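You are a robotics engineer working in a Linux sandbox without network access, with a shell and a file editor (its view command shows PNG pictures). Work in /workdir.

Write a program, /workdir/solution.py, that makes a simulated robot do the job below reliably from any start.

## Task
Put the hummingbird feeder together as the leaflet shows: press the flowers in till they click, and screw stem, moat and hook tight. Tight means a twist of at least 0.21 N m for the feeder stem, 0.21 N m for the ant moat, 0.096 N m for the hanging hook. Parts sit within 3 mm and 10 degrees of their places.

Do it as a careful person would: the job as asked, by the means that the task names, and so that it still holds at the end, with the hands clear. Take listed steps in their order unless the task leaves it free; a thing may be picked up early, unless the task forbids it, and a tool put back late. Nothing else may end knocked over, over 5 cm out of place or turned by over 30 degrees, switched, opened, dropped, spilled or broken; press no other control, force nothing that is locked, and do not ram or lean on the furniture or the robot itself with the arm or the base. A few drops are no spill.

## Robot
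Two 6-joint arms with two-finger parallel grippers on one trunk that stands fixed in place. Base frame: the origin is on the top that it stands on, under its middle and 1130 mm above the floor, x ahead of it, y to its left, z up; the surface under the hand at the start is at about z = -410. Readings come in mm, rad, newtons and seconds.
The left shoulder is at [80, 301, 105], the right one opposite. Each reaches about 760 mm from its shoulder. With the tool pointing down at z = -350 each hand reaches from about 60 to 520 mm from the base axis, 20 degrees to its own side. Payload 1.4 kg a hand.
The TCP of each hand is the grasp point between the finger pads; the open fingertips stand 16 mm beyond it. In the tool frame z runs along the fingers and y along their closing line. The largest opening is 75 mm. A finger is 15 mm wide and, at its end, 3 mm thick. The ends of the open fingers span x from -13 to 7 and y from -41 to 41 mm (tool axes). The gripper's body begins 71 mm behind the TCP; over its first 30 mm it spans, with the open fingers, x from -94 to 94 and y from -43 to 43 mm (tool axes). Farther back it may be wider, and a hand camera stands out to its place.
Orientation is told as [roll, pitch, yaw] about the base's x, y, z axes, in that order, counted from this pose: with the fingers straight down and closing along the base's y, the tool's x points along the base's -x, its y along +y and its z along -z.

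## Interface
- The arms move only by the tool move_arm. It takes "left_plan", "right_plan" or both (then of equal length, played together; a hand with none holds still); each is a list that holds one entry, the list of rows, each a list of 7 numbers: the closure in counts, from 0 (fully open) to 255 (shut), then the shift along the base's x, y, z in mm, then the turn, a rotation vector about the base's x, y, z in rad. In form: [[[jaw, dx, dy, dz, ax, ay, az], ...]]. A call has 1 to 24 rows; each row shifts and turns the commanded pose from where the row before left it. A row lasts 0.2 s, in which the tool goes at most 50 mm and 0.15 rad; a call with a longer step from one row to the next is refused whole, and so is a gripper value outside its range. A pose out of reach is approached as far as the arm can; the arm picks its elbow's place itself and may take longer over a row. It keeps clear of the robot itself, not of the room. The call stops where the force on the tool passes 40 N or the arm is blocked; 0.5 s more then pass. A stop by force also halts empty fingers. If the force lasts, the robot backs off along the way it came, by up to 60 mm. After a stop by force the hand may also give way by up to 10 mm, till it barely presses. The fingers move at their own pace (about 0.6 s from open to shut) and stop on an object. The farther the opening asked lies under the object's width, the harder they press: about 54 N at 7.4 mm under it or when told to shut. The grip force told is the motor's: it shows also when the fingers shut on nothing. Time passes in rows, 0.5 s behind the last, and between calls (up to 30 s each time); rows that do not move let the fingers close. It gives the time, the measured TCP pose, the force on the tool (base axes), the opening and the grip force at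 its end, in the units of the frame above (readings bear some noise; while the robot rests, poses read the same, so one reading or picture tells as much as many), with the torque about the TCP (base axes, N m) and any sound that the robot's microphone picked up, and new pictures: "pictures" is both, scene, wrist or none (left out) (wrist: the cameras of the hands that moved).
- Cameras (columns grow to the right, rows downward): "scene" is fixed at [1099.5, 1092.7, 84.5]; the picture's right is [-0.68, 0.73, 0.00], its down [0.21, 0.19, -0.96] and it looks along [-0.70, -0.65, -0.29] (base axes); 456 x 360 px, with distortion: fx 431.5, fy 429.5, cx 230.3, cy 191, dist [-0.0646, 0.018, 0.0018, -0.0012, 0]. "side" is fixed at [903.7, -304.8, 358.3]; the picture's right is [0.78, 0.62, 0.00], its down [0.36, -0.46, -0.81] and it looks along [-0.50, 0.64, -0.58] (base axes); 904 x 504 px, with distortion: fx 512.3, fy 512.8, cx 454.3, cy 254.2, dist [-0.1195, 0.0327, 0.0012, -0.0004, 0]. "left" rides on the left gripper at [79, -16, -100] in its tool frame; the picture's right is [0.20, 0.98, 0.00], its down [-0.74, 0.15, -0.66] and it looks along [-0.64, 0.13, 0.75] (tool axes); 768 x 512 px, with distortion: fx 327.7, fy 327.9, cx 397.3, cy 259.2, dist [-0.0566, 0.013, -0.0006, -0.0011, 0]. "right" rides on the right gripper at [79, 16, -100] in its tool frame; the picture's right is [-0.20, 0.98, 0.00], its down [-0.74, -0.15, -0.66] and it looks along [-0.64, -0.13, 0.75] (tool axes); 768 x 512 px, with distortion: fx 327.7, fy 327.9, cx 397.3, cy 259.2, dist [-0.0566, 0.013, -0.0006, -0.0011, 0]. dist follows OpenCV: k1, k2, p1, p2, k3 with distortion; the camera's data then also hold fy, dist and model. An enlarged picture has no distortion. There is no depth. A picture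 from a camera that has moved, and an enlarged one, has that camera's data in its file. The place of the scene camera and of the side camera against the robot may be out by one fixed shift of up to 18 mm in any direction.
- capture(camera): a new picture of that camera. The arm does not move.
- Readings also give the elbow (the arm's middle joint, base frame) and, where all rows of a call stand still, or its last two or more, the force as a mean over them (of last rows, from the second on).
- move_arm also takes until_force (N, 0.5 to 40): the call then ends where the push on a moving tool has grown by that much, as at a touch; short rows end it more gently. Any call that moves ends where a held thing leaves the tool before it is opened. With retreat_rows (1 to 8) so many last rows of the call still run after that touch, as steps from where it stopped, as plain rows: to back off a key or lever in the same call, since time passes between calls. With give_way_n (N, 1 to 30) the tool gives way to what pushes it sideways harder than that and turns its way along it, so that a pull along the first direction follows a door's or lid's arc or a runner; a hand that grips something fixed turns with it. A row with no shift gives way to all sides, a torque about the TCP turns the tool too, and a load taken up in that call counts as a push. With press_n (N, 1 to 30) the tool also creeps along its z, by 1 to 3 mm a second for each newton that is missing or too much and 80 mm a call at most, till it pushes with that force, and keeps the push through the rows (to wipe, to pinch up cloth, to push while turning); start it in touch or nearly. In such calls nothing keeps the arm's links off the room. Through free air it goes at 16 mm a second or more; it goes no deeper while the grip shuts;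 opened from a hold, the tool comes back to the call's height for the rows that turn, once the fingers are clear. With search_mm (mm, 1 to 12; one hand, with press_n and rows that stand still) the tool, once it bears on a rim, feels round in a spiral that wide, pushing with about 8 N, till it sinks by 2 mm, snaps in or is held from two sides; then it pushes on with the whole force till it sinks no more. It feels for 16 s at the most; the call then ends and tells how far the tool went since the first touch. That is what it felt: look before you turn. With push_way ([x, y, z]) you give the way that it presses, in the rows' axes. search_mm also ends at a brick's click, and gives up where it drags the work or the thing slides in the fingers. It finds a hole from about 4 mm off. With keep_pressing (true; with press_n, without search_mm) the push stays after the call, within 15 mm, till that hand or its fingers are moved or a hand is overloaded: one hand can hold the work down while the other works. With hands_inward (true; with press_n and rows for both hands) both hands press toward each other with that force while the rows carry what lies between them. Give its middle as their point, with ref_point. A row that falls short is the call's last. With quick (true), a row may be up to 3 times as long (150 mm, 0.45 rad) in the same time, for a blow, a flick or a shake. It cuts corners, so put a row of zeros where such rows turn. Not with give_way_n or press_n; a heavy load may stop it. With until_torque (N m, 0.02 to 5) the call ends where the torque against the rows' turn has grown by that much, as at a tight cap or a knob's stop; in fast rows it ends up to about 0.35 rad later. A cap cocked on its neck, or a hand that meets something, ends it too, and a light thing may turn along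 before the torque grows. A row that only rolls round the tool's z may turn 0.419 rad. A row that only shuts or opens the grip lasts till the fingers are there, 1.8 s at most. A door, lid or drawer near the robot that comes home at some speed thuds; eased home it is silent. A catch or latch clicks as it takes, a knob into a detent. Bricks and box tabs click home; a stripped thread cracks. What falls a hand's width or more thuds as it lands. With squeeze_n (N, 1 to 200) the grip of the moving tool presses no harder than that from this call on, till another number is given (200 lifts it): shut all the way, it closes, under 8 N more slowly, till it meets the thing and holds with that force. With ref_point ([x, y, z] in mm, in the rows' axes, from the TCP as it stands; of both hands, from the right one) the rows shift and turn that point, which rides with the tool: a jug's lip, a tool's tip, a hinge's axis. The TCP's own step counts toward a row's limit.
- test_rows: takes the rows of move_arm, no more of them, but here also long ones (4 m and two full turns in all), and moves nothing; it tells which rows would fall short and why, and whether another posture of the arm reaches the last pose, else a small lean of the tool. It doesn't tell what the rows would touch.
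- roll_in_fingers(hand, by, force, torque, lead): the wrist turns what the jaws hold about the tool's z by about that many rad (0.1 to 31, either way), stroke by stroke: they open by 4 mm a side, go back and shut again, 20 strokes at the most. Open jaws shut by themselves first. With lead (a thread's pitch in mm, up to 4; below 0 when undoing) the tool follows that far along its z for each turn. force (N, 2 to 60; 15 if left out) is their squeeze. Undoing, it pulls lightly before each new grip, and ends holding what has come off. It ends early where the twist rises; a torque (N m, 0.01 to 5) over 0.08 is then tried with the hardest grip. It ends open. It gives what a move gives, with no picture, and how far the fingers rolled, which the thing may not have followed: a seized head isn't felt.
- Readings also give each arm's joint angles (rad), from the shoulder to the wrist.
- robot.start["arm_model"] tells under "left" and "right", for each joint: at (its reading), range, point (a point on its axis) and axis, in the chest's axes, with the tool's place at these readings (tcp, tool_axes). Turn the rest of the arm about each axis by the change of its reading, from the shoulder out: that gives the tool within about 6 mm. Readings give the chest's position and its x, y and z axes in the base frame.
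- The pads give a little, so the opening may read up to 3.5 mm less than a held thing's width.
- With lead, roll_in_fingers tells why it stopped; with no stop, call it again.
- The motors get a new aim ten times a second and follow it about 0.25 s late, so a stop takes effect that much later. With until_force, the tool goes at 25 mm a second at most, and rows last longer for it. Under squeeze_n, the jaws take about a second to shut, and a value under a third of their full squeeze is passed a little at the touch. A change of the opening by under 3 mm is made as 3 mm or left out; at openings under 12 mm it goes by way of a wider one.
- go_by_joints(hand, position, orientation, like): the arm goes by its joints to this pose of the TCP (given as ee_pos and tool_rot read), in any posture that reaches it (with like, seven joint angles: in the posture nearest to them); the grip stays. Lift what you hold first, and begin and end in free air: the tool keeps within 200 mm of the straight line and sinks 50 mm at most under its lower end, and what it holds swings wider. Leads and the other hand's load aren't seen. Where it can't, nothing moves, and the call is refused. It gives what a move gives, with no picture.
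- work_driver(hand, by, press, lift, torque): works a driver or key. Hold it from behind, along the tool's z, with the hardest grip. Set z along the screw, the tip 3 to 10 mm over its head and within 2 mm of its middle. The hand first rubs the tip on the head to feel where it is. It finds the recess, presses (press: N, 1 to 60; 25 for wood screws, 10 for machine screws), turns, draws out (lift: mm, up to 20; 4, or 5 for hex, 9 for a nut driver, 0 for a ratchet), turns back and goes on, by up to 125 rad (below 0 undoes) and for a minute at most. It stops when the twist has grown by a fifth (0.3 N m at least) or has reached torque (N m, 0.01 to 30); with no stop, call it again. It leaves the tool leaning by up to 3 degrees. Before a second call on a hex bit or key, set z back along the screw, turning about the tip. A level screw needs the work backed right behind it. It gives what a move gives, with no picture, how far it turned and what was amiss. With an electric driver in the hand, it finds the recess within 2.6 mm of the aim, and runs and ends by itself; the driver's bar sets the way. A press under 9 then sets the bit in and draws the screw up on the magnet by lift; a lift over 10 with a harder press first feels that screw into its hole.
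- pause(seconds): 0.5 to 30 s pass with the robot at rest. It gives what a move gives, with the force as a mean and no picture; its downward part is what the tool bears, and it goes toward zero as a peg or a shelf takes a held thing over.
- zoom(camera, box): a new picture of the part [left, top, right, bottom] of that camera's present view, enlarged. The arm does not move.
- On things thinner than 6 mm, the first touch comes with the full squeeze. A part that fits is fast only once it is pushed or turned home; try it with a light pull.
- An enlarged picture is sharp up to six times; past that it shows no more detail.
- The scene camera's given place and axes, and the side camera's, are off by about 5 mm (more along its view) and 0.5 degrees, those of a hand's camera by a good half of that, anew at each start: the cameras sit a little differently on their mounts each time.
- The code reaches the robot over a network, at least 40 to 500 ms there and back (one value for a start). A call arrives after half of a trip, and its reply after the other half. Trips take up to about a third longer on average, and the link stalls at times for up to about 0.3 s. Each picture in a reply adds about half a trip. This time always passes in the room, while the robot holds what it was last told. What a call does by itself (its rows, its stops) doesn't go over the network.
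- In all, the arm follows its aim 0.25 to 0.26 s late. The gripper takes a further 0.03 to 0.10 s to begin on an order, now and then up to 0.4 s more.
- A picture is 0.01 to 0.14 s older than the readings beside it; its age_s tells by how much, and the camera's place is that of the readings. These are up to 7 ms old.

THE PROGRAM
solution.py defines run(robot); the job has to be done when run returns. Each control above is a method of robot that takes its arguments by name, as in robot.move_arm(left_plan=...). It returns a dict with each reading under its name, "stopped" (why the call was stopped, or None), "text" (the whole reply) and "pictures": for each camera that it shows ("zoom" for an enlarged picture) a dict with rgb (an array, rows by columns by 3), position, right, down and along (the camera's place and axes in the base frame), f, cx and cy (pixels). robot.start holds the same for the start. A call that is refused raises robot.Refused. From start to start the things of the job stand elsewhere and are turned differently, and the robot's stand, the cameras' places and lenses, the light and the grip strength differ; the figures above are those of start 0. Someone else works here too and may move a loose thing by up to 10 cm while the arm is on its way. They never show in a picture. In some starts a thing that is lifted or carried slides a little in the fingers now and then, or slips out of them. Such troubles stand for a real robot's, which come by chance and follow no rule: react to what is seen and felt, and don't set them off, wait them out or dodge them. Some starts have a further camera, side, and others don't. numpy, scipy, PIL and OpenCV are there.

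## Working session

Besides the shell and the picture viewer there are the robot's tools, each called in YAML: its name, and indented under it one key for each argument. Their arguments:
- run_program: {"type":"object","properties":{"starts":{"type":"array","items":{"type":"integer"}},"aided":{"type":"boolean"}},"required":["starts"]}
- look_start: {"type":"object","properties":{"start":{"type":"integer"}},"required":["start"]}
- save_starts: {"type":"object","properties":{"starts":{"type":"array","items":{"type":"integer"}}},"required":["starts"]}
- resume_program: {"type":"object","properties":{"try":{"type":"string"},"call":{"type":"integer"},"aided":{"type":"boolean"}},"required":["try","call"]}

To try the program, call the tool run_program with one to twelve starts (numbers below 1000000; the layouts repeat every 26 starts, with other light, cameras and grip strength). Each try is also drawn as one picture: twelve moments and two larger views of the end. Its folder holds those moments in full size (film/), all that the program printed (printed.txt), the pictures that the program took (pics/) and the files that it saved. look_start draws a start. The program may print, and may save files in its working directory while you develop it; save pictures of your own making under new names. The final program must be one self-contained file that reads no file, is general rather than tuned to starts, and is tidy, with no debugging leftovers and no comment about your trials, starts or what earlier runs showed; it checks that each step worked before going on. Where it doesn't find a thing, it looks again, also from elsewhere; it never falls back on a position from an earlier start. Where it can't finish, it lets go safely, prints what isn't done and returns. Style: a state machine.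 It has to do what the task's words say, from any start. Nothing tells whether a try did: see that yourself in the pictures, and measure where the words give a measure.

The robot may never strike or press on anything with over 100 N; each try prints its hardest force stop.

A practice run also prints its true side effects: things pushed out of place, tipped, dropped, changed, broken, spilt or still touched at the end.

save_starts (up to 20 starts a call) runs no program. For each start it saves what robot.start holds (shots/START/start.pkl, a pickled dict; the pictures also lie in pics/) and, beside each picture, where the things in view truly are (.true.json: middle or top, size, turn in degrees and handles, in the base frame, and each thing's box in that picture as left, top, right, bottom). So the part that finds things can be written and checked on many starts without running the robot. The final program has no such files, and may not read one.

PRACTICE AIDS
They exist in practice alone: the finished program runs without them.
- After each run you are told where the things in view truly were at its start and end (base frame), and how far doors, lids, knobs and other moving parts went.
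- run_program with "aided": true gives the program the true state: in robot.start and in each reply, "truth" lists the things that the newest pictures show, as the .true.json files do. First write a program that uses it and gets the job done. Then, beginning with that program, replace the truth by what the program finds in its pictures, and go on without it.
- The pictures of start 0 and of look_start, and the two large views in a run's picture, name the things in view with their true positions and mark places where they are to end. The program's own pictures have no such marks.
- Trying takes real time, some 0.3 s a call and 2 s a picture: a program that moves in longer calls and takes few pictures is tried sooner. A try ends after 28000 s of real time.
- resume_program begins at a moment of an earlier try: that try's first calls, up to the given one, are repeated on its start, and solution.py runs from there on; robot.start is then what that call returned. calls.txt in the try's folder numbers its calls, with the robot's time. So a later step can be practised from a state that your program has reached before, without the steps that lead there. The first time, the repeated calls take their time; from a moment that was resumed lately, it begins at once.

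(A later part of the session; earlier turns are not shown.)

```bash
cd /workdir/dev; wc -l p*.py d*.py; cat p90_job.py
```

```text
   105 p10_geom.py
   180 p20_parts.py
     9 p25_steps.py
   301 p30_vision.py
   119 p35_tumbled.py
   154 p40_arm.py
   197 p50_hand.py
    96 p60_survey.py
   172 p70_plan.py
   138 p80_bench.py
   488 p90_job.py
    10 pics.py
    12 prof.py
    64 d00_dev.py
    33 dd.py
     1 dv.py
     3 dv9.py
    31 dx.py
  2113 total

# ---------------------------------------------------------------- the job

State = enum.Enum("State", "SURVEY CHOOSE SEEK APPROACH GRASP SET_DOWN CARRY INSERT PRESS RELEASE "
                           "SCREW TIGHTEN CHECK RECOVER FINISH GIVE_UP END")

SETBACKS = 14                              # how many a step may meet with
STROKE = 1.7                               # how far the hand rolls to either side, in rad
# Where to try next (mm along and across the heading) when a part does not go in.
PROBES = [(0, 0), (0, 0), (1.3, 0), (-1.3, 0), (0, 1.3), (0, -1.3), (2.5, 0.6), (-2.5, -0.6)]


class Job:
    """The state machine. Each state is a method that returns the next state."""

    def __init__(self, robot):
        self.robot = robot
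        self.hand = Hand(robot)
        self.bench = None
        self.steps = list(STEPS)
        self.ports = list(PORTS)
        self.part = None                   # the part that the step is about
        self.seat = None                   # how it sits in the fingers, while it is carried
        self.grip = None
        self.grasp_at = None
        self.turned = None                 # how far it has been screwed, once it is on its stud
        self.idle_twists = []
        self.seated = False
        self.setbacks = 0
        self.complaint = ""

    def run(self):
        park_right_arm(self.robot)
        state = State.SURVEY
        while state is not State.END:
            note("==", state.name, self.part and self.part.kind)
            try:
                state = getattr(self, state.name.lower())()
            except (Setback, self.robot.Refused) as setback:
                note("SETBACK", setback)
                self.complaint = str(setback)
                self.setbacks += 1
                if state in (State.FINISH, State.GIVE_UP):
                    state = State.END
                else:
                    state = State.RECOVER if self.setbacks <= SETBACKS else State.GIVE_UP
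        if self.steps:
            print(f"Not done: {', '.join(step.kind for step in self.steps)} ({self.complaint}).")
        else:
            print("The feeder is put together.")

    # ------------------------------------------------ helpers

    @property
    def step(self):
        return self.steps[0]

    @property
    def holding(self):
        return self.hand.closure > 250 and -4 < self.hand.opening - self.grip.width < 3 \
            and self.hand.opening > 1.2

    @property
    def well_held(self):
        """Whether the part sits straight enough in the fingers to be fitted."""
        limit = 0.65 if self.part.kind in ("flower", "shade") else 0.4
        return self.grip is GRIPS[self.part.kind] and angle_between(self.seat.axis, -UP) < limit

    def place(self, height):
        """Where the part's foot belongs when it is at a height over the dish's."""
        feeder = self.bench.feeder
        if self.step.kind != "flower":
            return feeder[0].pose(UP * height)
        cover = next(part for part in feeder if part.kind == "cover")
        return cover.pose(self.ports[0]) + UP * (height - self.step.entry)

    def travel(self, pose):
        """Takes the hand, with what it carries, to a pose in free air."""
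        hand = self.hand
        if hand.off(pose.shifted(UP * (hand.pose.p[2] - pose.p[2]))) > 12:
            load = self.seat and Part(self.part.kind, self.seat)
            room = Room(hand, self.bench.obstacles, hand.opening, load)
            hand.go(room.route(pose.shifted(UP * 9), self.bench.floor))
        hand.come_down(pose)

    def views_from(self, outlooks):
        """Views from those outlooks that can be reached, which are varied after a setback."""
        hand, views = self.hand, []
        swing = self.setbacks % 5 * (-1) ** self.setbacks
        hand.set_opening(75)
        for bearing, distance, z, yaw, tilt in outlooks:
            pose = outlook_pose(hand, (bearing + 2 * swing, distance, z, yaw + 6 * swing, tilt))
            path = Room(hand, self.bench.things, hand.opening).route(pose, self.bench.floor)
            if path:
                hand.go(path + path[-1:] * 4)
                views.append(hand.look())
        return views

    def see_held(self, view):
        """Learns how the part sits in the fingers.

        A picture hardly tells its depth in them, so that is kept unless it has plainly slid.
        """
        self.feel_held()
        part, tool, best = self.part, self.hand.pose, None
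        spin = 0.1 if part.kind in ("flower", "cover") else 0.01
        for slack, shift, tilt in ((3, np.array([1.5, 1.5, 0.05]), 0.012), (12, 8.0, 0.15)):
            if best is None or best.share < 0.8:
                part.pose = tool @ self.seat
                result = fit(view, [part], self.bench.things, slack, shift, tilt, spin)
                note("   held", slack, result.share, (tool @ self.seat).step_to(result.pose)[:3], np.degrees((tool @ self.seat).step_to(result.pose)[3:5]), truth(part), result.pose.p - UP * TABLE_Z)
                if best is None or result.share > best.share + 0.12:
                    best = result
        if best.good:
            self.seat = tool.inverse @ best.pose
        part.pose = tool @ self.seat
        return best.good

    def see_fitted(self):
        """Whether the part is seen at its place on the feeder."""
        hand, bench, part = self.hand, self.bench, self.part
        for rise in (0, 30):
            hand.lift(rise)
            view = hand.look()
            bench.see_feeder(view)
            trial = copy.copy(part)
            result = measure(view, trial, but(bench.things, part), 0, 0.05, 0.03)
            note("check", result.share, trial.pose.p - part.pose.p, np.degrees(trial.pose.axis[:2]), spot(view, [part], 3)[1], truth(part), truth(bench.feeder[0]))
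            if result.good:
                if part.kind in ("ring", "flower"):
                    part.pose = Pose((trial if part.kind == "ring" else part).pose.p, trial.pose.levelled().R)
                return True
        return spot(view, [part], 3)[1] > 0.1

    def feel_held(self):
        if not self.holding:
            raise Setback(f"the {self.part.kind} has slipped out of the fingers")

    def roll(self, first, last, stride, lead=0.0):
        """The postures that roll the upright hand about the part from one heading to another."""
        headings = np.linspace(first, last, int(abs(last - first) / stride) + 2)
        return self.hand.through(self.hand.goal, [
            grasp_pose(self.part, heading, 0).shifted(UP * lead * (heading - first) / 2 / np.pi)
            for heading in headings])

    def stroke_ends(self):
        """The heading of the hand now, and at the start and at the end of a stroke."""
        outward = self.hand.bearing(self.part.pose.p)
        start = STROKE
        if self.part.kind == "hook":
            start -= (outward + STROKE - self.part.pose.spin) % np.pi
        return (outward + wrap(heading_of(self.hand.pose) - outward), outward + start,
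                outward - STROKE + 0.06)

    def let_go(self):
        self.hand.relax()
        self.hand.set_opening(self.grip.opening if self.grip else 75)
        self.seat = None

    def get_clear(self):
        if self.bench:
            self.hand.lift(min(60, self.bench.top + 80 - self.hand.pose.p[2]))

    # ------------------------------------------------ states

    def survey(self):
        self.bench = Bench(*survey(self.hand))
        note("bench", [(p.kind, truth(p)) for p in self.bench.things], [p.kind for p in self.bench.unseen])
        return State.CHOOSE

    def choose(self):
        """Picks the part for the next step."""
        if not self.steps:
            return State.FINISH
        parts = [part for part in self.bench.loose if part.kind == self.step.kind]
        if not parts:
            return State.SEEK
        parts.sort(key=lambda part: (not part.upright, part.pose.p[0]))
        self.part = parts[self.setbacks % len(parts)]
        self.grip = grip_for(self.part)
        return State.APPROACH

    def seek(self):
        """Looks all over the table, and from close by where the part was last or seems to be."""
        hand, bench = self.hand, self.bench
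        part = [part for part in bench.unseen if part.kind == self.step.kind][-1]
        overview = self.views_from(OVERVIEW)
        if not part.small and bench.seek(overview, part.kind):
            return State.CHOOSE
        for _ in range(3):
            place = part.pose.p
            views = self.views_from(outlooks_round(hand, place, max(-270, bench.top + 45)))
            if not part.small and bench.seek(views, part.kind):
                return State.CHOOSE
            centre = stray_colour(views + overview, part, bench.things, bench.top + 20)
            if centre is None:
                break
            if np.linalg.norm((centre - place)[:2]) < 70:
                if bench.seek_fallen(views, part, centre):
                    return State.CHOOSE
                break
            part.pose = standing(part.kind, centre).pose
        raise Setback(f"the {part.kind} is not in sight")

    def approach(self):
        """Brings the open hand over the part, looking at it from high up and then from close by."""
        hand, bench, part = self.hand, self.bench, self.part
        hand.set_opening(self.grip.opening)
        rise, pose = 80, None
        for _ in range(6):
            if rise == 80 or pose is None:
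                room = Room(hand, but(bench.obstacles, part), self.grip.opening)
                pose = best_posture(hand, room, grasp_choices(hand, part))
                if pose is None:
                    raise Setback(f"the hand cannot get at the {part.kind}")
            self.travel(pose.shifted(UP * min(rise, 130 * -pose.axis[2] - 25)))
            before, view = part.pose, hand.look()
            if part not in bench.see_loose(view, before.p):
                bench.lose(part)
                raise Setback(f"the {part.kind} is not where it was")
            by_wire = self.grip is GRIPS["hook"]
            if by_wire:
                find_spin(hand.look_closer(view, part.middle, 40), part)
            shift = part.pose.p - before.p
            note("look", rise, shift, np.degrees(part.pose.spin), "yaw", np.degrees(wrap(heading_of(pose) - hand.bearing(pose.p))), "tilt", np.degrees(np.arcsin(-pose.R[2, 0])), truth(part))
            askew = by_wire and abs(wrap(heading_of(pose) - part.pose.spin, np.pi)) > 0.65
            if np.linalg.norm(shift) > (25 if rise == 80 else 6) or (askew and rise < 80):
                rise = 80
            elif rise == 80:
                rise, pose = 25, None
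            else:
                self.grasp_at = pose.shifted(shift)
                return State.GRASP
        raise Setback(f"the {part.kind} does not keep its place")

    def grasp(self):
        """Takes the part, lifts it and sees how it sits in the fingers."""
        hand, part = self.hand, self.part
        hand.settle(self.grasp_at.shifted(UP * 11), 1.2)
        hand.move(self.grasp_at, 4)
        note("at grasp", hand.pose.step_to(self.grasp_at)[:3], truth(part))
        if hand.pose.p[2] - self.grasp_at.p[2] > 7:
            raise Setback(f"something keeps the fingers from the {part.kind}")
        hand.set_opening(0)
        note("closed", hand.opening, truth(part))
        if not self.holding:
            raise Setback(f"the fingers missed the {part.kind}")
        if part.kind == "cover":
            part.show_ports()
        if self.grip is GRIPS["hook"]:
            part.pose = Pose(part.pose.p, turn(UP * heading_of(hand.pose)))
        seat, hold = hand.pose.inverse @ part.pose, UP * self.grip.z
        if not part.upright:                   # the jaws have squared it, and they centre it
            seat = seat.turned(turn_onto(seat.axis, unit(seat.axis * [1, 0, 1])), seat(hold))
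        self.seat = seat.shifted((self.grasp_at.inverse(part.pose(hold)) - seat(hold)) * [0, 1, 0])
        self.bench.loose.remove(part)
        self.hand.lift(45)
        seen = self.see_held(hand.look())
        return State.CARRY if self.well_held and (seen or not part.small) else State.SET_DOWN

    def set_down(self):
        """Puts a badly held part down within easy reach, as upright as may be, to take it anew."""
        hand, bench, part = self.hand, self.bench, self.part
        room = Room(hand, bench.obstacles, self.grip.opening)
        pose = best_posture(hand, room, rest_choices(hand, Part(part.kind, self.seat), bench.obstacles))
        if pose is None:
            raise Setback(f"there is no room to set the {part.kind} down")
        self.travel(pose.shifted(UP * 15))
        self.feel_held()
        for depth in (-1, 2, 5):
            hand.move(pose.shifted(-UP * depth), 2)
            note("  set", depth, (hand.pose @ self.seat).p - UP * TABLE_Z, np.degrees(angle_between((hand.pose @ self.seat).axis, UP)), "tilt", np.degrees(np.arcsin(-pose.R[2, 0])), truth(part))
            if hand.pose.p[2] > pose.p[2] - depth + 1.5:
                break
        part.pose = hand.pose @ self.seat
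        self.let_go()
        if angle_between(part.pose.axis, UP) < 0.45:
            part.pose = Pose([*part.pose.p[:2], TABLE_Z], part.pose.levelled().R)
            bench.loose.append(part)
        else:
            bench.lose(part)
        self.setbacks += 1
        hand.lift(60)
        note("  left", truth(part))
        return State.CHOOSE

    def carry(self):
        """Brings the part over its place and finds the feeder there."""
        hand, bench, step = self.hand, self.bench, self.step
        near = [part for part in bench.things if step.kind != "flower" or part.kind != "cover"]
        room = Room(hand, near, self.grip.width + 8)
        for aside in ((0, 0, 0), (0, 0, 0), (30, 90, 20), (30, -90, 20)):
            place = self.place(step.home)
            pose = best_posture(hand, room, place_choices(hand, self.seat, Pose(place)))
            if pose is None:
                raise Setback(f"the hand cannot bring the {step.kind} to its place")
            self.travel(pose.shifted(UP * (bench.top + 22 - place[2]) + aside))
            view = hand.look()
            self.see_held(view)
            if bench.see_feeder(view, [self.part]) and np.linalg.norm(self.place(step.home) - place) < 15:
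                return State.INSERT
        raise Setback("the feeder is not where it was")

    def insert(self):
        """Lowers the part till it bears, and tries again close by if it did not go in."""
        hand, bench, step, part = self.hand, self.bench, self.step, self.part
        upright = part.pose.levelled().R
        heading = turn(UP * heading_of(hand.pose))
        hand.sounds = ""

        def tool(height, probe=(0, 0)):
            return Pose(self.place(height) + heading @ [*probe, 0], upright) @ self.seat.inverse

        for probe in PROBES:
            hand.come_down(tool(step.entry + 9))
            view, before = hand.look(), self.place(0)
            self.see_held(view)
            bench.see_feeder(view, [part])
            if np.linalg.norm(self.place(0) - before) > 10:
                raise Setback("the feeder is not where it was")
            if part.small:
                view = hand.look_closer(view, self.place(step.entry + 4), 20)
                bench.see_feeder(view, [part], close=True)
            hand.settle(tool(step.entry + 2, probe), 0.6)
            for height in np.linspace(step.entry - 2.5, step.rest - 4, int(step.entry - step.rest) // 4 + 2):
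                hand.move(tool(height, probe), 2)
                part.pose = hand.pose @ self.seat
                reached = part.pose.p[2] - self.place(0)[2]
                note("  lower", probe, height, part.pose.p - self.place(0), truth(part), hand.sounds)
                if reached > height + 2.3:
                    break
            self.feel_held()
            if step.rest - 5 < reached < min(step.rest + 3.5, (step.rest + step.entry) / 2):
                return State.PRESS if step.kind == "flower" else State.RELEASE
            hand.relax()
            if abs(reached - step.entry) < 6:      # it bore on the rim, which tells its depth
                self.seat = hand.pose.inverse @ part.pose.shifted(UP * 0.8 * (step.entry - reached))
        raise Setback(f"the {part.kind} does not go in")

    def press(self):
        """Presses a flower in till it clicks."""
        hand = self.hand
        hand.relax()
        joints = hand.joints
        for force in (10, 15, 20, 25, 30, 34, 38, 48):
            if "snap" not in hand.sounds:
                hand.follow([joints] * 3, press=force)
                note("  press", force, (hand.pose @ self.seat).p - self.place(0), truth(self.part), hand.sounds)
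        hand.follow([joints] * 2)
        if "snap" not in hand.sounds:
            raise Setback("the flower does not click")
        return State.RELEASE

    def release(self):
        """Leaves the part on the feeder."""
        part = self.part
        part.pose = Pose(self.place(self.step.rest), part.pose.levelled().R)
        self.let_go()
        self.bench.feeder.append(part)
        self.hand.lift(45)
        if not self.step.twist:
            return State.CHECK
        self.turned, self.seated, self.idle_twists = 0.0, False, []
        return State.SCREW

    def screw(self):
        """Takes a new grip on the part and turns it by one stroke, or till it meets its seat."""
        hand, part = self.hand, self.part
        to_go = 2 * np.pi * (self.step.rest - self.step.home) / PITCH - self.turned
        if to_go < -6 * np.pi:
            raise Setback(f"the {part.kind} does not come to its seat")
        now, start, end = self.stroke_ends()
        pose = grasp_pose(part, start, 0)
        if hand.pose.p[2] > pose.p[2] + 15:
            self.travel(pose.shifted(UP * 40))
        else:
            hand.go(self.roll(now, start, 0.135))
            hand.come_down(pose)
        view, before = hand.look(), part.pose.p
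        if not self.bench.see_feeder(view) or np.linalg.norm(part.pose.p - before) > 10:
            raise Setback("the feeder is not where it was")
        self.bench.see_feeder(hand.look_closer(view, part.pose(UP * self.grip.z), 30), close=True)
        pose = grasp_pose(part, start, 0)
        hand.settle(pose, 1.0)
        hand.set_opening(0)
        note("regrip", hand.opening, hand.pose.step_to(pose)[:3], truth(part))
        if not self.holding:
            raise Setback(f"the fingers missed the {part.kind}")
        if self.seated:
            return State.TIGHTEN
        path = self.roll(start, end, 0.075 if to_go > 2.2 * np.pi else 0.05, PITCH)
        if not path:
            raise Setback("the hand cannot roll that far")
        hand.follow(path[:1] * 2, press=16, until_force=5)
        hand.follow(path[:1] * 2, press=16)
        for first in range(0, len(path), 24):
            if not self.seated:
                self.seated = not hand.follow(path[first:first + 24], press=16, until_torque=0.1)
                self.idle_twists += [] if self.seated else [hand.twist]
                note("  stroke", self.seated, hand.twist, (hand.pose(PAD_END) - part.pose(UP * self.grip.z)), np.degrees(hand.pose.axis[:2]), truth(part), truth(self.bench.feeder[0]), hand.sounds)
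        self.turned += start - self.stroke_ends()[0]
        hand.relax()
        part.pose = Pose(part.pose.p - UP * PITCH * (start - self.stroke_ends()[0]) / 2 / np.pi,
                         turn(UP * heading_of(hand.pose)))
        if self.seated:
            return State.TIGHTEN
        self.let_go()
        return State.SCREW

    def tighten(self):
        """Bears down, so that the dish does not turn along, and twists till it is tight."""
        hand, step = self.hand, self.step
        idle = np.clip(np.median(self.idle_twists or [0.05]), 0.02, 0.15)
        now, _, end = self.stroke_ends()
        path, twists = self.roll(now, min(now, max(end - 0.1, now - 0.9)), 0.025), []
        if not path:
            raise Setback("the hand cannot roll that far")
        hand.follow(path[:1] * 2, press=16)
        for joints in path:
            hand.follow([joints] * 2, press=30)
            twists.append(hand.twist - idle)
            note("  tighten", twists[-1], (hand.joints - hand.aim)[5] * 1000, truth(self.part), truth(self.bench.feeder[0]), hand.sounds)
            twist = np.median(twists[-5:]) if len(twists) >= 5 else 0.0
            if twist > step.twist + 0.07 or (len(twists) >= 9 and twist < 0.04):
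                break
        self.turned += now - self.stroke_ends()[0]
        hand.follow([hand.joints] * 2, press=30)
        hand.follow([hand.goal] * 2)
        self.part.pose = Pose(self.part.pose.p, turn(UP * heading_of(hand.pose)))
        self.let_go()
        if "crack" in hand.sounds:
            self.complaint = f"the thread of the {step.kind} has cracked"
            return State.GIVE_UP
        if twist <= step.twist + 0.07:
            self.seated = len(twists) < 9 or twist >= 0.04
            return State.SCREW
        note("tight after", self.turned / 2 / np.pi, "idle", idle)
        self.hand.lift(45)
        return State.CHECK

    def check(self):
        """Sees whether the part is at its place, and ticks the step off."""
        step, part = self.step, self.part
        part.pose = Pose(self.place(step.home), part.pose.R)
        if not self.see_fitted() and not step.twist:
            self.bench.lose(part)
            raise Setback(f"the {part.kind} is not on the feeder")
        if part.kind == "flower":
            self.ports.pop(0)
        self.steps.pop(0)
        self.part, self.turned, self.setbacks = None, None, 0
        return State.CHOOSE

    def recover(self):
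        """Gets clear after a setback and takes the step up again."""
        self.hand.relax()
        if self.bench is None:
            return State.SURVEY
        if self.seat and self.holding:
            self.get_clear()
            return State.CARRY if self.well_held and self.setbacks % 3 else State.SET_DOWN
        if self.seat:
            note("LOST", truth(self.part), self.hand.pose.p - UP * TABLE_Z)
            self.part.pose = self.hand.pose @ self.seat
            self.bench.lose(self.part)
        self.let_go()
        self.get_clear()
        if self.turned == 0 and (not self.see_fitted() or self.setbacks % 4 == 3):
            self.bench.lose(self.part)
            self.turned = None
        return State.CHOOSE if self.turned is None else State.SCREW

    def finish(self):
        self.travel(outlook_pose(self.hand, OVERVIEW[0]))
        return State.END

    def give_up(self):
        """Sets down what the hand holds and gets clear."""
        if self.seat and self.holding:
            with contextlib.suppress(Setback):
                self.set_down()
        self.let_go()
        self.get_clear()
        return State.END


def run(robot):
    Job(robot).run()
```

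```bash
cd /workdir/dev; cat p70_plan.py p80_bench.py
```

```text
# ---------------------------------------------------------------- planning

# How a part is held: distance of the hold from its axis, height of the fingertips on it, width
# there, opening on the way, and the tilt of the hand that suits it best.
Grip = namedtuple("Grip", "offset z width opening tilt")
GRIPS = {
    "ring": Grip(88.2, 1.0, 4, 16, 0.0), "guard": Grip(0, 5.5, 26, 42, 0.0),
    "cover": Grip(0, 12.5, 28, 44, 0.0), "flower": Grip(0, 13.0, 24, 33, 0.3),
    "stem": Grip(0, 68.0, 22, 40, 0.0), "shade": Grip(0, 26.5, 26, 42, 0.0),
    "moat": Grip(0, 11.0, 48, 64, 0.0), "hook": Grip(0, 42.0, 3.6, 44, 0.2),
}
# The same for a part that has tumbled; z is the point of its axis that the fingers close on.
HOLDS = {kind: grip._replace(z=grip.z + 4) for kind, grip in GRIPS.items()} | {
    "stem": Grip(0, 52.0, 10, 40, 0.0), "hook": Grip(0, 6.5, 20, 46, 0.0)}
CAMERA_ARM = np.array(list(itertools.product((-15, 98), (-32, 6), (-128, -88))))
SHELF = (170, -45)                         # front and underside of the top that the robot stands on
WRIST = circle(33, 0, 8).repeat(2, 0) + np.tile([(-44, 0, -100), (-44, 0, -170)], (8, 1))


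def planes(points):
    return np.unique(ConvexHull(points).equations.round(3), axis=0)


class Room:
    """Tells how far the hand, with what it holds, stays from some parts and from the table."""

    def __init__(self, hand, parts, opening, load=None):
        self.hand = hand
        self.clouds = [(part, part.pose(surface(part.kind))) for part in parts]
        self.pieces = [*hand_pieces(opening), CAMERA_ARM, WRIST]
        if load is not None:
            rim = circle(load.radius, 0, 12) * 1.04
            self.pieces.append(load.pose(np.vstack([rim, rim + UP * load.height])))
        self.planes = [planes(piece) for piece in self.pieces]

    def gaps(self, joints):
        """The gap between each piece of the hand and the parts, in mm; last, that of the wrist."""
        tool = self.hand.build.tool(joints)
        near = [cloud for part, cloud in self.clouds
                if np.linalg.norm(part.middle - tool([0, 0, -60])) < part.size + 210]
        points = np.vstack([*near, [[0, 0, 1e4]]])
        local = tool.inverse(points)
        gaps = [np.max(local @ faces[:, :3].T + faces[:, 3], 1).min() for faces in self.planes]
        _, centres, axes = self.hand.chain.frames(joints)
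        motors = np.array([centres[3], centres[4] + 25 * axes[4], (centres[2] + 2 * centres[3]) / 3])
        return np.r_[gaps, np.linalg.norm(points[:, None] - motors, axis=2).min() - 58]

    def cramp(self, joints):
        """A price for a posture in which the hand works close to things; inf if it would touch."""
        tool = self.hand.build.tool(joints)
        gaps = self.gaps(joints)
        fingers, rest = gaps[1:3].min(), np.delete(gaps, [1, 2]).min()
        corners = tool(np.vstack([HOUSING, CAMERA_ARM]))
        if tool(np.vstack(self.pieces[1:5]))[:, 2].min() < TABLE_Z:
            return np.inf
        rest = min(rest, corners[:, 2].min() - TABLE_Z)
        if fingers < 1.5 or rest < 5 or self.headroom(joints) < 12:
            return np.inf
        leaflet = np.min(corners[:, 0] + 0.8 * (corners[:, 2] - TABLE_Z)) - 240
        stretch = max(0, 0.75 - joints[2])
        return 1 / min(fingers, 6) + 4 / min(rest, 30) + max(0, -leaflet) / 15 + 4 * stretch ** 2

    def headroom(self, joints):
        """The gap between the hand or the elbow and the top that the robot stands on."""
        x, _, z = self.hand.build.tool(joints)(np.vstack([HOUSING, CAMERA_ARM, WRIST])).T
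        elbow = self.hand.chain.frames(joints)[1][2]
        return min(np.maximum(x - SHELF[0], SHELF[1] - z).min(),
                   np.hypot(max(0, elbow[0] - SHELF[0]), max(0, elbow[2])) - 52)

    def free(self, path, floor):
        corners = np.vstack(self.pieces)
        return all(self.hand.build.tool(joints)(corners)[:, 2].min() > floor
                   and self.gaps(joints).min() > 14 for joints in path)

    def route(self, pose, floor):
        """Postures that take the hand to a pose, over floor and whatever is in the way."""
        hand = self.hand
        start, goal = hand.pose, hand.posture(pose)
        if goal is None:
            return []
        low, high = sorted([start.p[2], pose.p[2]])
        for level in [*np.arange(high, 0, 15), *np.arange(high - 15, low, -15)]:
            up = hand.line(hand.joints, start.shifted(UP * max(0, level - start.p[2])), 22)
            down = hand.line(goal, pose.shifted(UP * max(0, level - pose.p[2])), 18)
            if up and down:
                across = hand.sweep(up[-1], down[-1])
                path = up + up[-1:] + across + down[::-1] + [goal]
                if self.free(across, floor) and min(map(self.headroom, path)) > 6:
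                    return path
        return []


def best_posture(hand, room, choices, rises=(0, 25, 70)):
    """Of some (price, tool pose) choices, the cheapest that can be reached from above."""
    best = (np.inf, None)
    for price, pose in sorted(choices, key=lambda choice: choice[0]):
        if price + 0.3 >= best[0]:
            break
        joints, worst = hand.guess(pose), 0.0
        for rise in rises:
            joints = hand.build.solve(pose.shifted(UP * rise), joints, margin=0.12)
            worst = np.inf if joints is None else max(worst, room.cramp(joints))
            if price + worst >= best[0]:
                break
        else:
            best = (price + worst, pose)
    return best[1]


def grip_for(part):
    return (GRIPS if part.upright else HOLDS)[part.kind]


def grasp_pose(part, heading, tilt, side=1):
    """The tool's pose on a part; the jaws close across the heading."""
    grip, corner = grip_for(part), 3 * abs(np.sin(tilt))
    R = turn(UP * heading) @ turn([0, -tilt, 0]) @ DOWNWARD
    point = part.pose(UP * grip.z + side * grip.offset * R[:, 1] @ part.pose.R * [1, 1, 0])
    if part.upright:
        point[2] += corner
    else:
        point += 5 * R[:, 2]
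        point[2] = max(point[2], max(part.lowest, TABLE_Z) + 1 + corner)
    return Pose(point - R @ PAD_END, R)


def grasp_choices(hand, part):
    """(price, tool pose) for the ways in which a part can be taken."""
    spin, axis = part.pose.spin, part.pose.axis
    headings = {"ring": spin + np.radians(np.arange(0, 360, 60)),
                "flower": spin + np.radians(np.arange(18, 360, 36)),
                "hook": spin + np.radians(np.add.outer([0, 180], [-30, -15, 0, 15, 30]).ravel())}
    outward = hand.bearing(part.pose.p)
    headings = headings.get(part.kind, outward + np.radians(np.arange(-105, 106, 15)))
    if abs(axis[2]) < 0.96 and part.kind != "ring":
        headings = np.arctan2(axis[1], axis[0]) + np.add.outer([0, np.pi], [-0.2, 0, 0.2]).ravel()
    for heading in headings[np.abs(wrap(headings - outward)) < 2.0]:
        for tilt in np.radians(np.arange(-15 if part.upright else -40, 61, 5)):
            for side in (1, -1) if part.kind == "ring" else (1,):
                pose = grasp_pose(part, heading, tilt, side)
                if part.upright:
                    askew = abs(np.sin(heading - spin)) if part.kind == "hook" else 0
                    price = 1.5 * abs(tilt - GRIPS[part.kind].tilt) + askew
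                else:
                    price = 2 * angle_between(pose.axis, -axis) + 2 * abs(pose.R[:, 1] @ axis)
                yield price + 0.15 * abs(wrap(heading - outward)), pose


def place_choices(hand, seat, place):
    """(price, tool pose) for putting a held part at a place, turned any way about its axis."""
    tool = Pose(place.p, turn_onto(UP, place.axis)) @ seat.inverse
    for yaw in np.radians(np.arange(-105, 106, 15)):
        yield 0.15 * abs(yaw), tool.turned(
            turn(place.axis * (hand.bearing(place.p) + yaw - heading_of(tool))), place.p)


def rest_choices(hand, held, others):
    """(price, tool pose) for setting a held part down on a free spot, as upright as may be.

    The held part's pose is given in tool axes.
    """
    points = np.vstack([part.pose(surface(part.kind)) for part in others])[:, :2]
    for bearing, distance in itertools.product(np.radians(np.arange(-50, 51, 10)), (300, 340, 380)):
        place = hand.chain.points[0] * [1, 1, 0] + turn(UP * bearing) @ [distance, 0, TABLE_Z]
        free = min(np.linalg.norm(points - place[:2], axis=1).min(), place[0] - TABLE[0, 0]) - held.radius
        for price, pose in place_choices(hand, held.pose, Pose(place)) if free > 30 else ():
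            back = rotvec(turn_onto(pose.axis, -UP))
            for lean in np.arange(0, max(0.01, np.linalg.norm(back) - 0.5), 0.087):
                leaning = pose.turned(turn(unit(back) * lean), place)
                drop = TABLE_Z - (leaning @ held.pose)(surface(held.kind))[:, 2].min()
                yield price + 4 * lean + 30 / min(free, 90), leaning.shifted(UP * drop)

# ---------------------------------------------------------------- what stands where

HOLDER_LIFT = 5.0                          # how high the flowers stand in their holder
NUDGE = 115.0                              # how far someone may have moved a thing


def standing(kind, place):
    return Part(kind, Pose([*place[:2], TABLE_Z + (HOLDER_LIFT if kind == "flower" else 0)]))


class Bench:
    """The feeder so far, the loose parts whose places are known, and those yet to be found."""

    def __init__(self, views, landmarks):
        self.feeder = [part for part in landmarks if part.kind == "dish"]
        self.loose = but(landmarks, *self.feeder)
        self.holder = []
        found = [part.kind for part in landmarks]
        self.unseen = [standing(step.kind, TABLE.mean(0)) for step in STEPS if step.kind not in found]
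        if not self.feeder:
            raise Setback("the dish is not in sight")
        for kind in dict.fromkeys(part.kind for part in self.unseen):
            self.seek(views, kind)

    @property
    def things(self):
        return self.feeder + self.loose

    @property
    def obstacles(self):
        return self.things + self.holder

    @property
    def top(self):
        """The height of the feeder as it is so far."""
        return max(part.pose.p[2] + part.height for part in self.feeder)

    @property
    def floor(self):
        """The height above which no loose part is met, wherever it may have been moved."""
        return TABLE_Z + 14 + max(part.height for part in self.loose + self.unseen + self.feeder[:1])

    def found(self, part, view):
        if part.upright:
            part.pose = part.pose.levelled(part.middle)
            if part.kind in MARKS:
                find_spin(view, part)
            if part.kind == "flower" and abs(part.pose.p[2] - TABLE_Z - HOLDER_LIFT) < 2:
                self.holder = [standing("socket", part.pose.p)] + [
                    old for old in self.holder if np.linalg.norm(old.pose.p - part.pose.p) > 20]
        if part in self.unseen:
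            self.unseen.remove(part)
            self.loose.append(part)

    def lose(self, part):
        self.feeder, self.loose = but(self.feeder, part), but(self.loose, part)
        self.unseen.append(standing(part.kind, part.middle))

    def seek(self, views, kind):
        """Seeks the unseen parts of a kind, standing upright anywhere; tells if any is found."""
        alike = [part for part in self.unseen if part.kind == kind]
        view = search(views, alike[0], self.things)
        if view:
            self.found(alike[0], view)
            for view in [view, *views]:
                self.seek_near(view, [p for p in alike if p in self.unseen], alike[0].pose.p)
        return view is not None

    def seek_fallen(self, views, part, centre):
        """Seeks a part in any pose about a centre; tells whether it is found."""
        if not find_attitude(views, part, self.things, centre):
            return False
        if part.upright and any(np.linalg.norm((socket.middle - part.middle)[:2]) < 9
                                for socket in self.holder):
            part.pose = standing(part.kind, part.middle).pose
        self.found(part, max(views, key=lambda view: view.frames(centre, -20)))
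        return True

    def seek_near(self, view, parts, place=None):
        """Seeks parts round a place, or else round their own; returns those that it finds."""
        seen = []
        for part in parts:
            known = but(self.things, *but(parts, *seen))
            trial = copy.copy(part) if place is None else standing(part.kind, place)
            if measure(view.without(known), trial, known, NUDGE).good:
                part.pose = trial.pose
                self.found(part, view)
                seen.append(part)
            elif place is not None:
                break
        return seen

    def see_loose(self, view, place):
        """Measures the loose parts round a place anew; returns those that are seen."""
        near = [part for part in self.loose if np.linalg.norm(part.pose.p - place) < 170
                and view.frames(part.middle, 0)]
        upright = [part for part in near if part.upright]
        seen = [part for part in upright if measure(view, part, but(self.things, part), 8).good]
        for part in seen:
            self.found(part, view)
        seen += self.seek_near(view, but(upright, *seen))
        seen += [part for part in but(near, *upright) if see_tumbled(view, part, but(self.things, part))]
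        return seen + self.seek_near(view, [p for p in self.unseen if p.kind == "flower"], place)

    def see_feeder(self, view, held=(), close=False):
        """Measures the feeder anew and tells whether it is seen.

        The ring has some play, so it counts only where too little else is in sight.
        """
        first = self.feeder[0].pose
        seats = [first.inverse @ part.pose for part in self.feeder]
        core = [part for part in self.feeder if part.kind != "ring"]
        cover = [part for part in core if part.kind == "cover"]
        for radius in (0,) if close else (0, 20, NUDGE):
            start = first
            if radius:
                start = first.shifted(spot(view.without(held), self.feeder, radius)[0])
                self.put_feeder(start, seats)
                if cover:
                    trial = copy.copy(cover[0])
                    find_spin(view, trial)
                    start = start.turned(trial.pose.R @ cover[0].pose.R.T)
            for parts, sink in ((core, 0.05), (self.feeder, 2.0))[:1 if close else 2]:
                self.put_feeder(start, seats)
                result = fit(view, parts, [*but(self.things, *parts), *held], 1.5 if close else 5,
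                             np.array([3, 3, sink]), 0.002, 0.002 if close or not cover else 0.06)
                note("   feeder", radius, close, len(parts), result.share, round(result.length), first.step_to(result.pose)[:3], np.degrees(first.step_to(result.pose)[5]), truth(core[0]))
                if result.good and result.length > (15 if close else 80):
                    pose = result.pose.levelled(result.pose(UP * 50))
                    self.put_feeder(pose.shifted(UP * (first.p[2] - pose.p[2])), seats)
                    return True
            self.put_feeder(first, seats)
        return False

    def put_feeder(self, pose, seats):
        for part, seat in zip(self.feeder, seats):
            part.pose = pose @ seat
```

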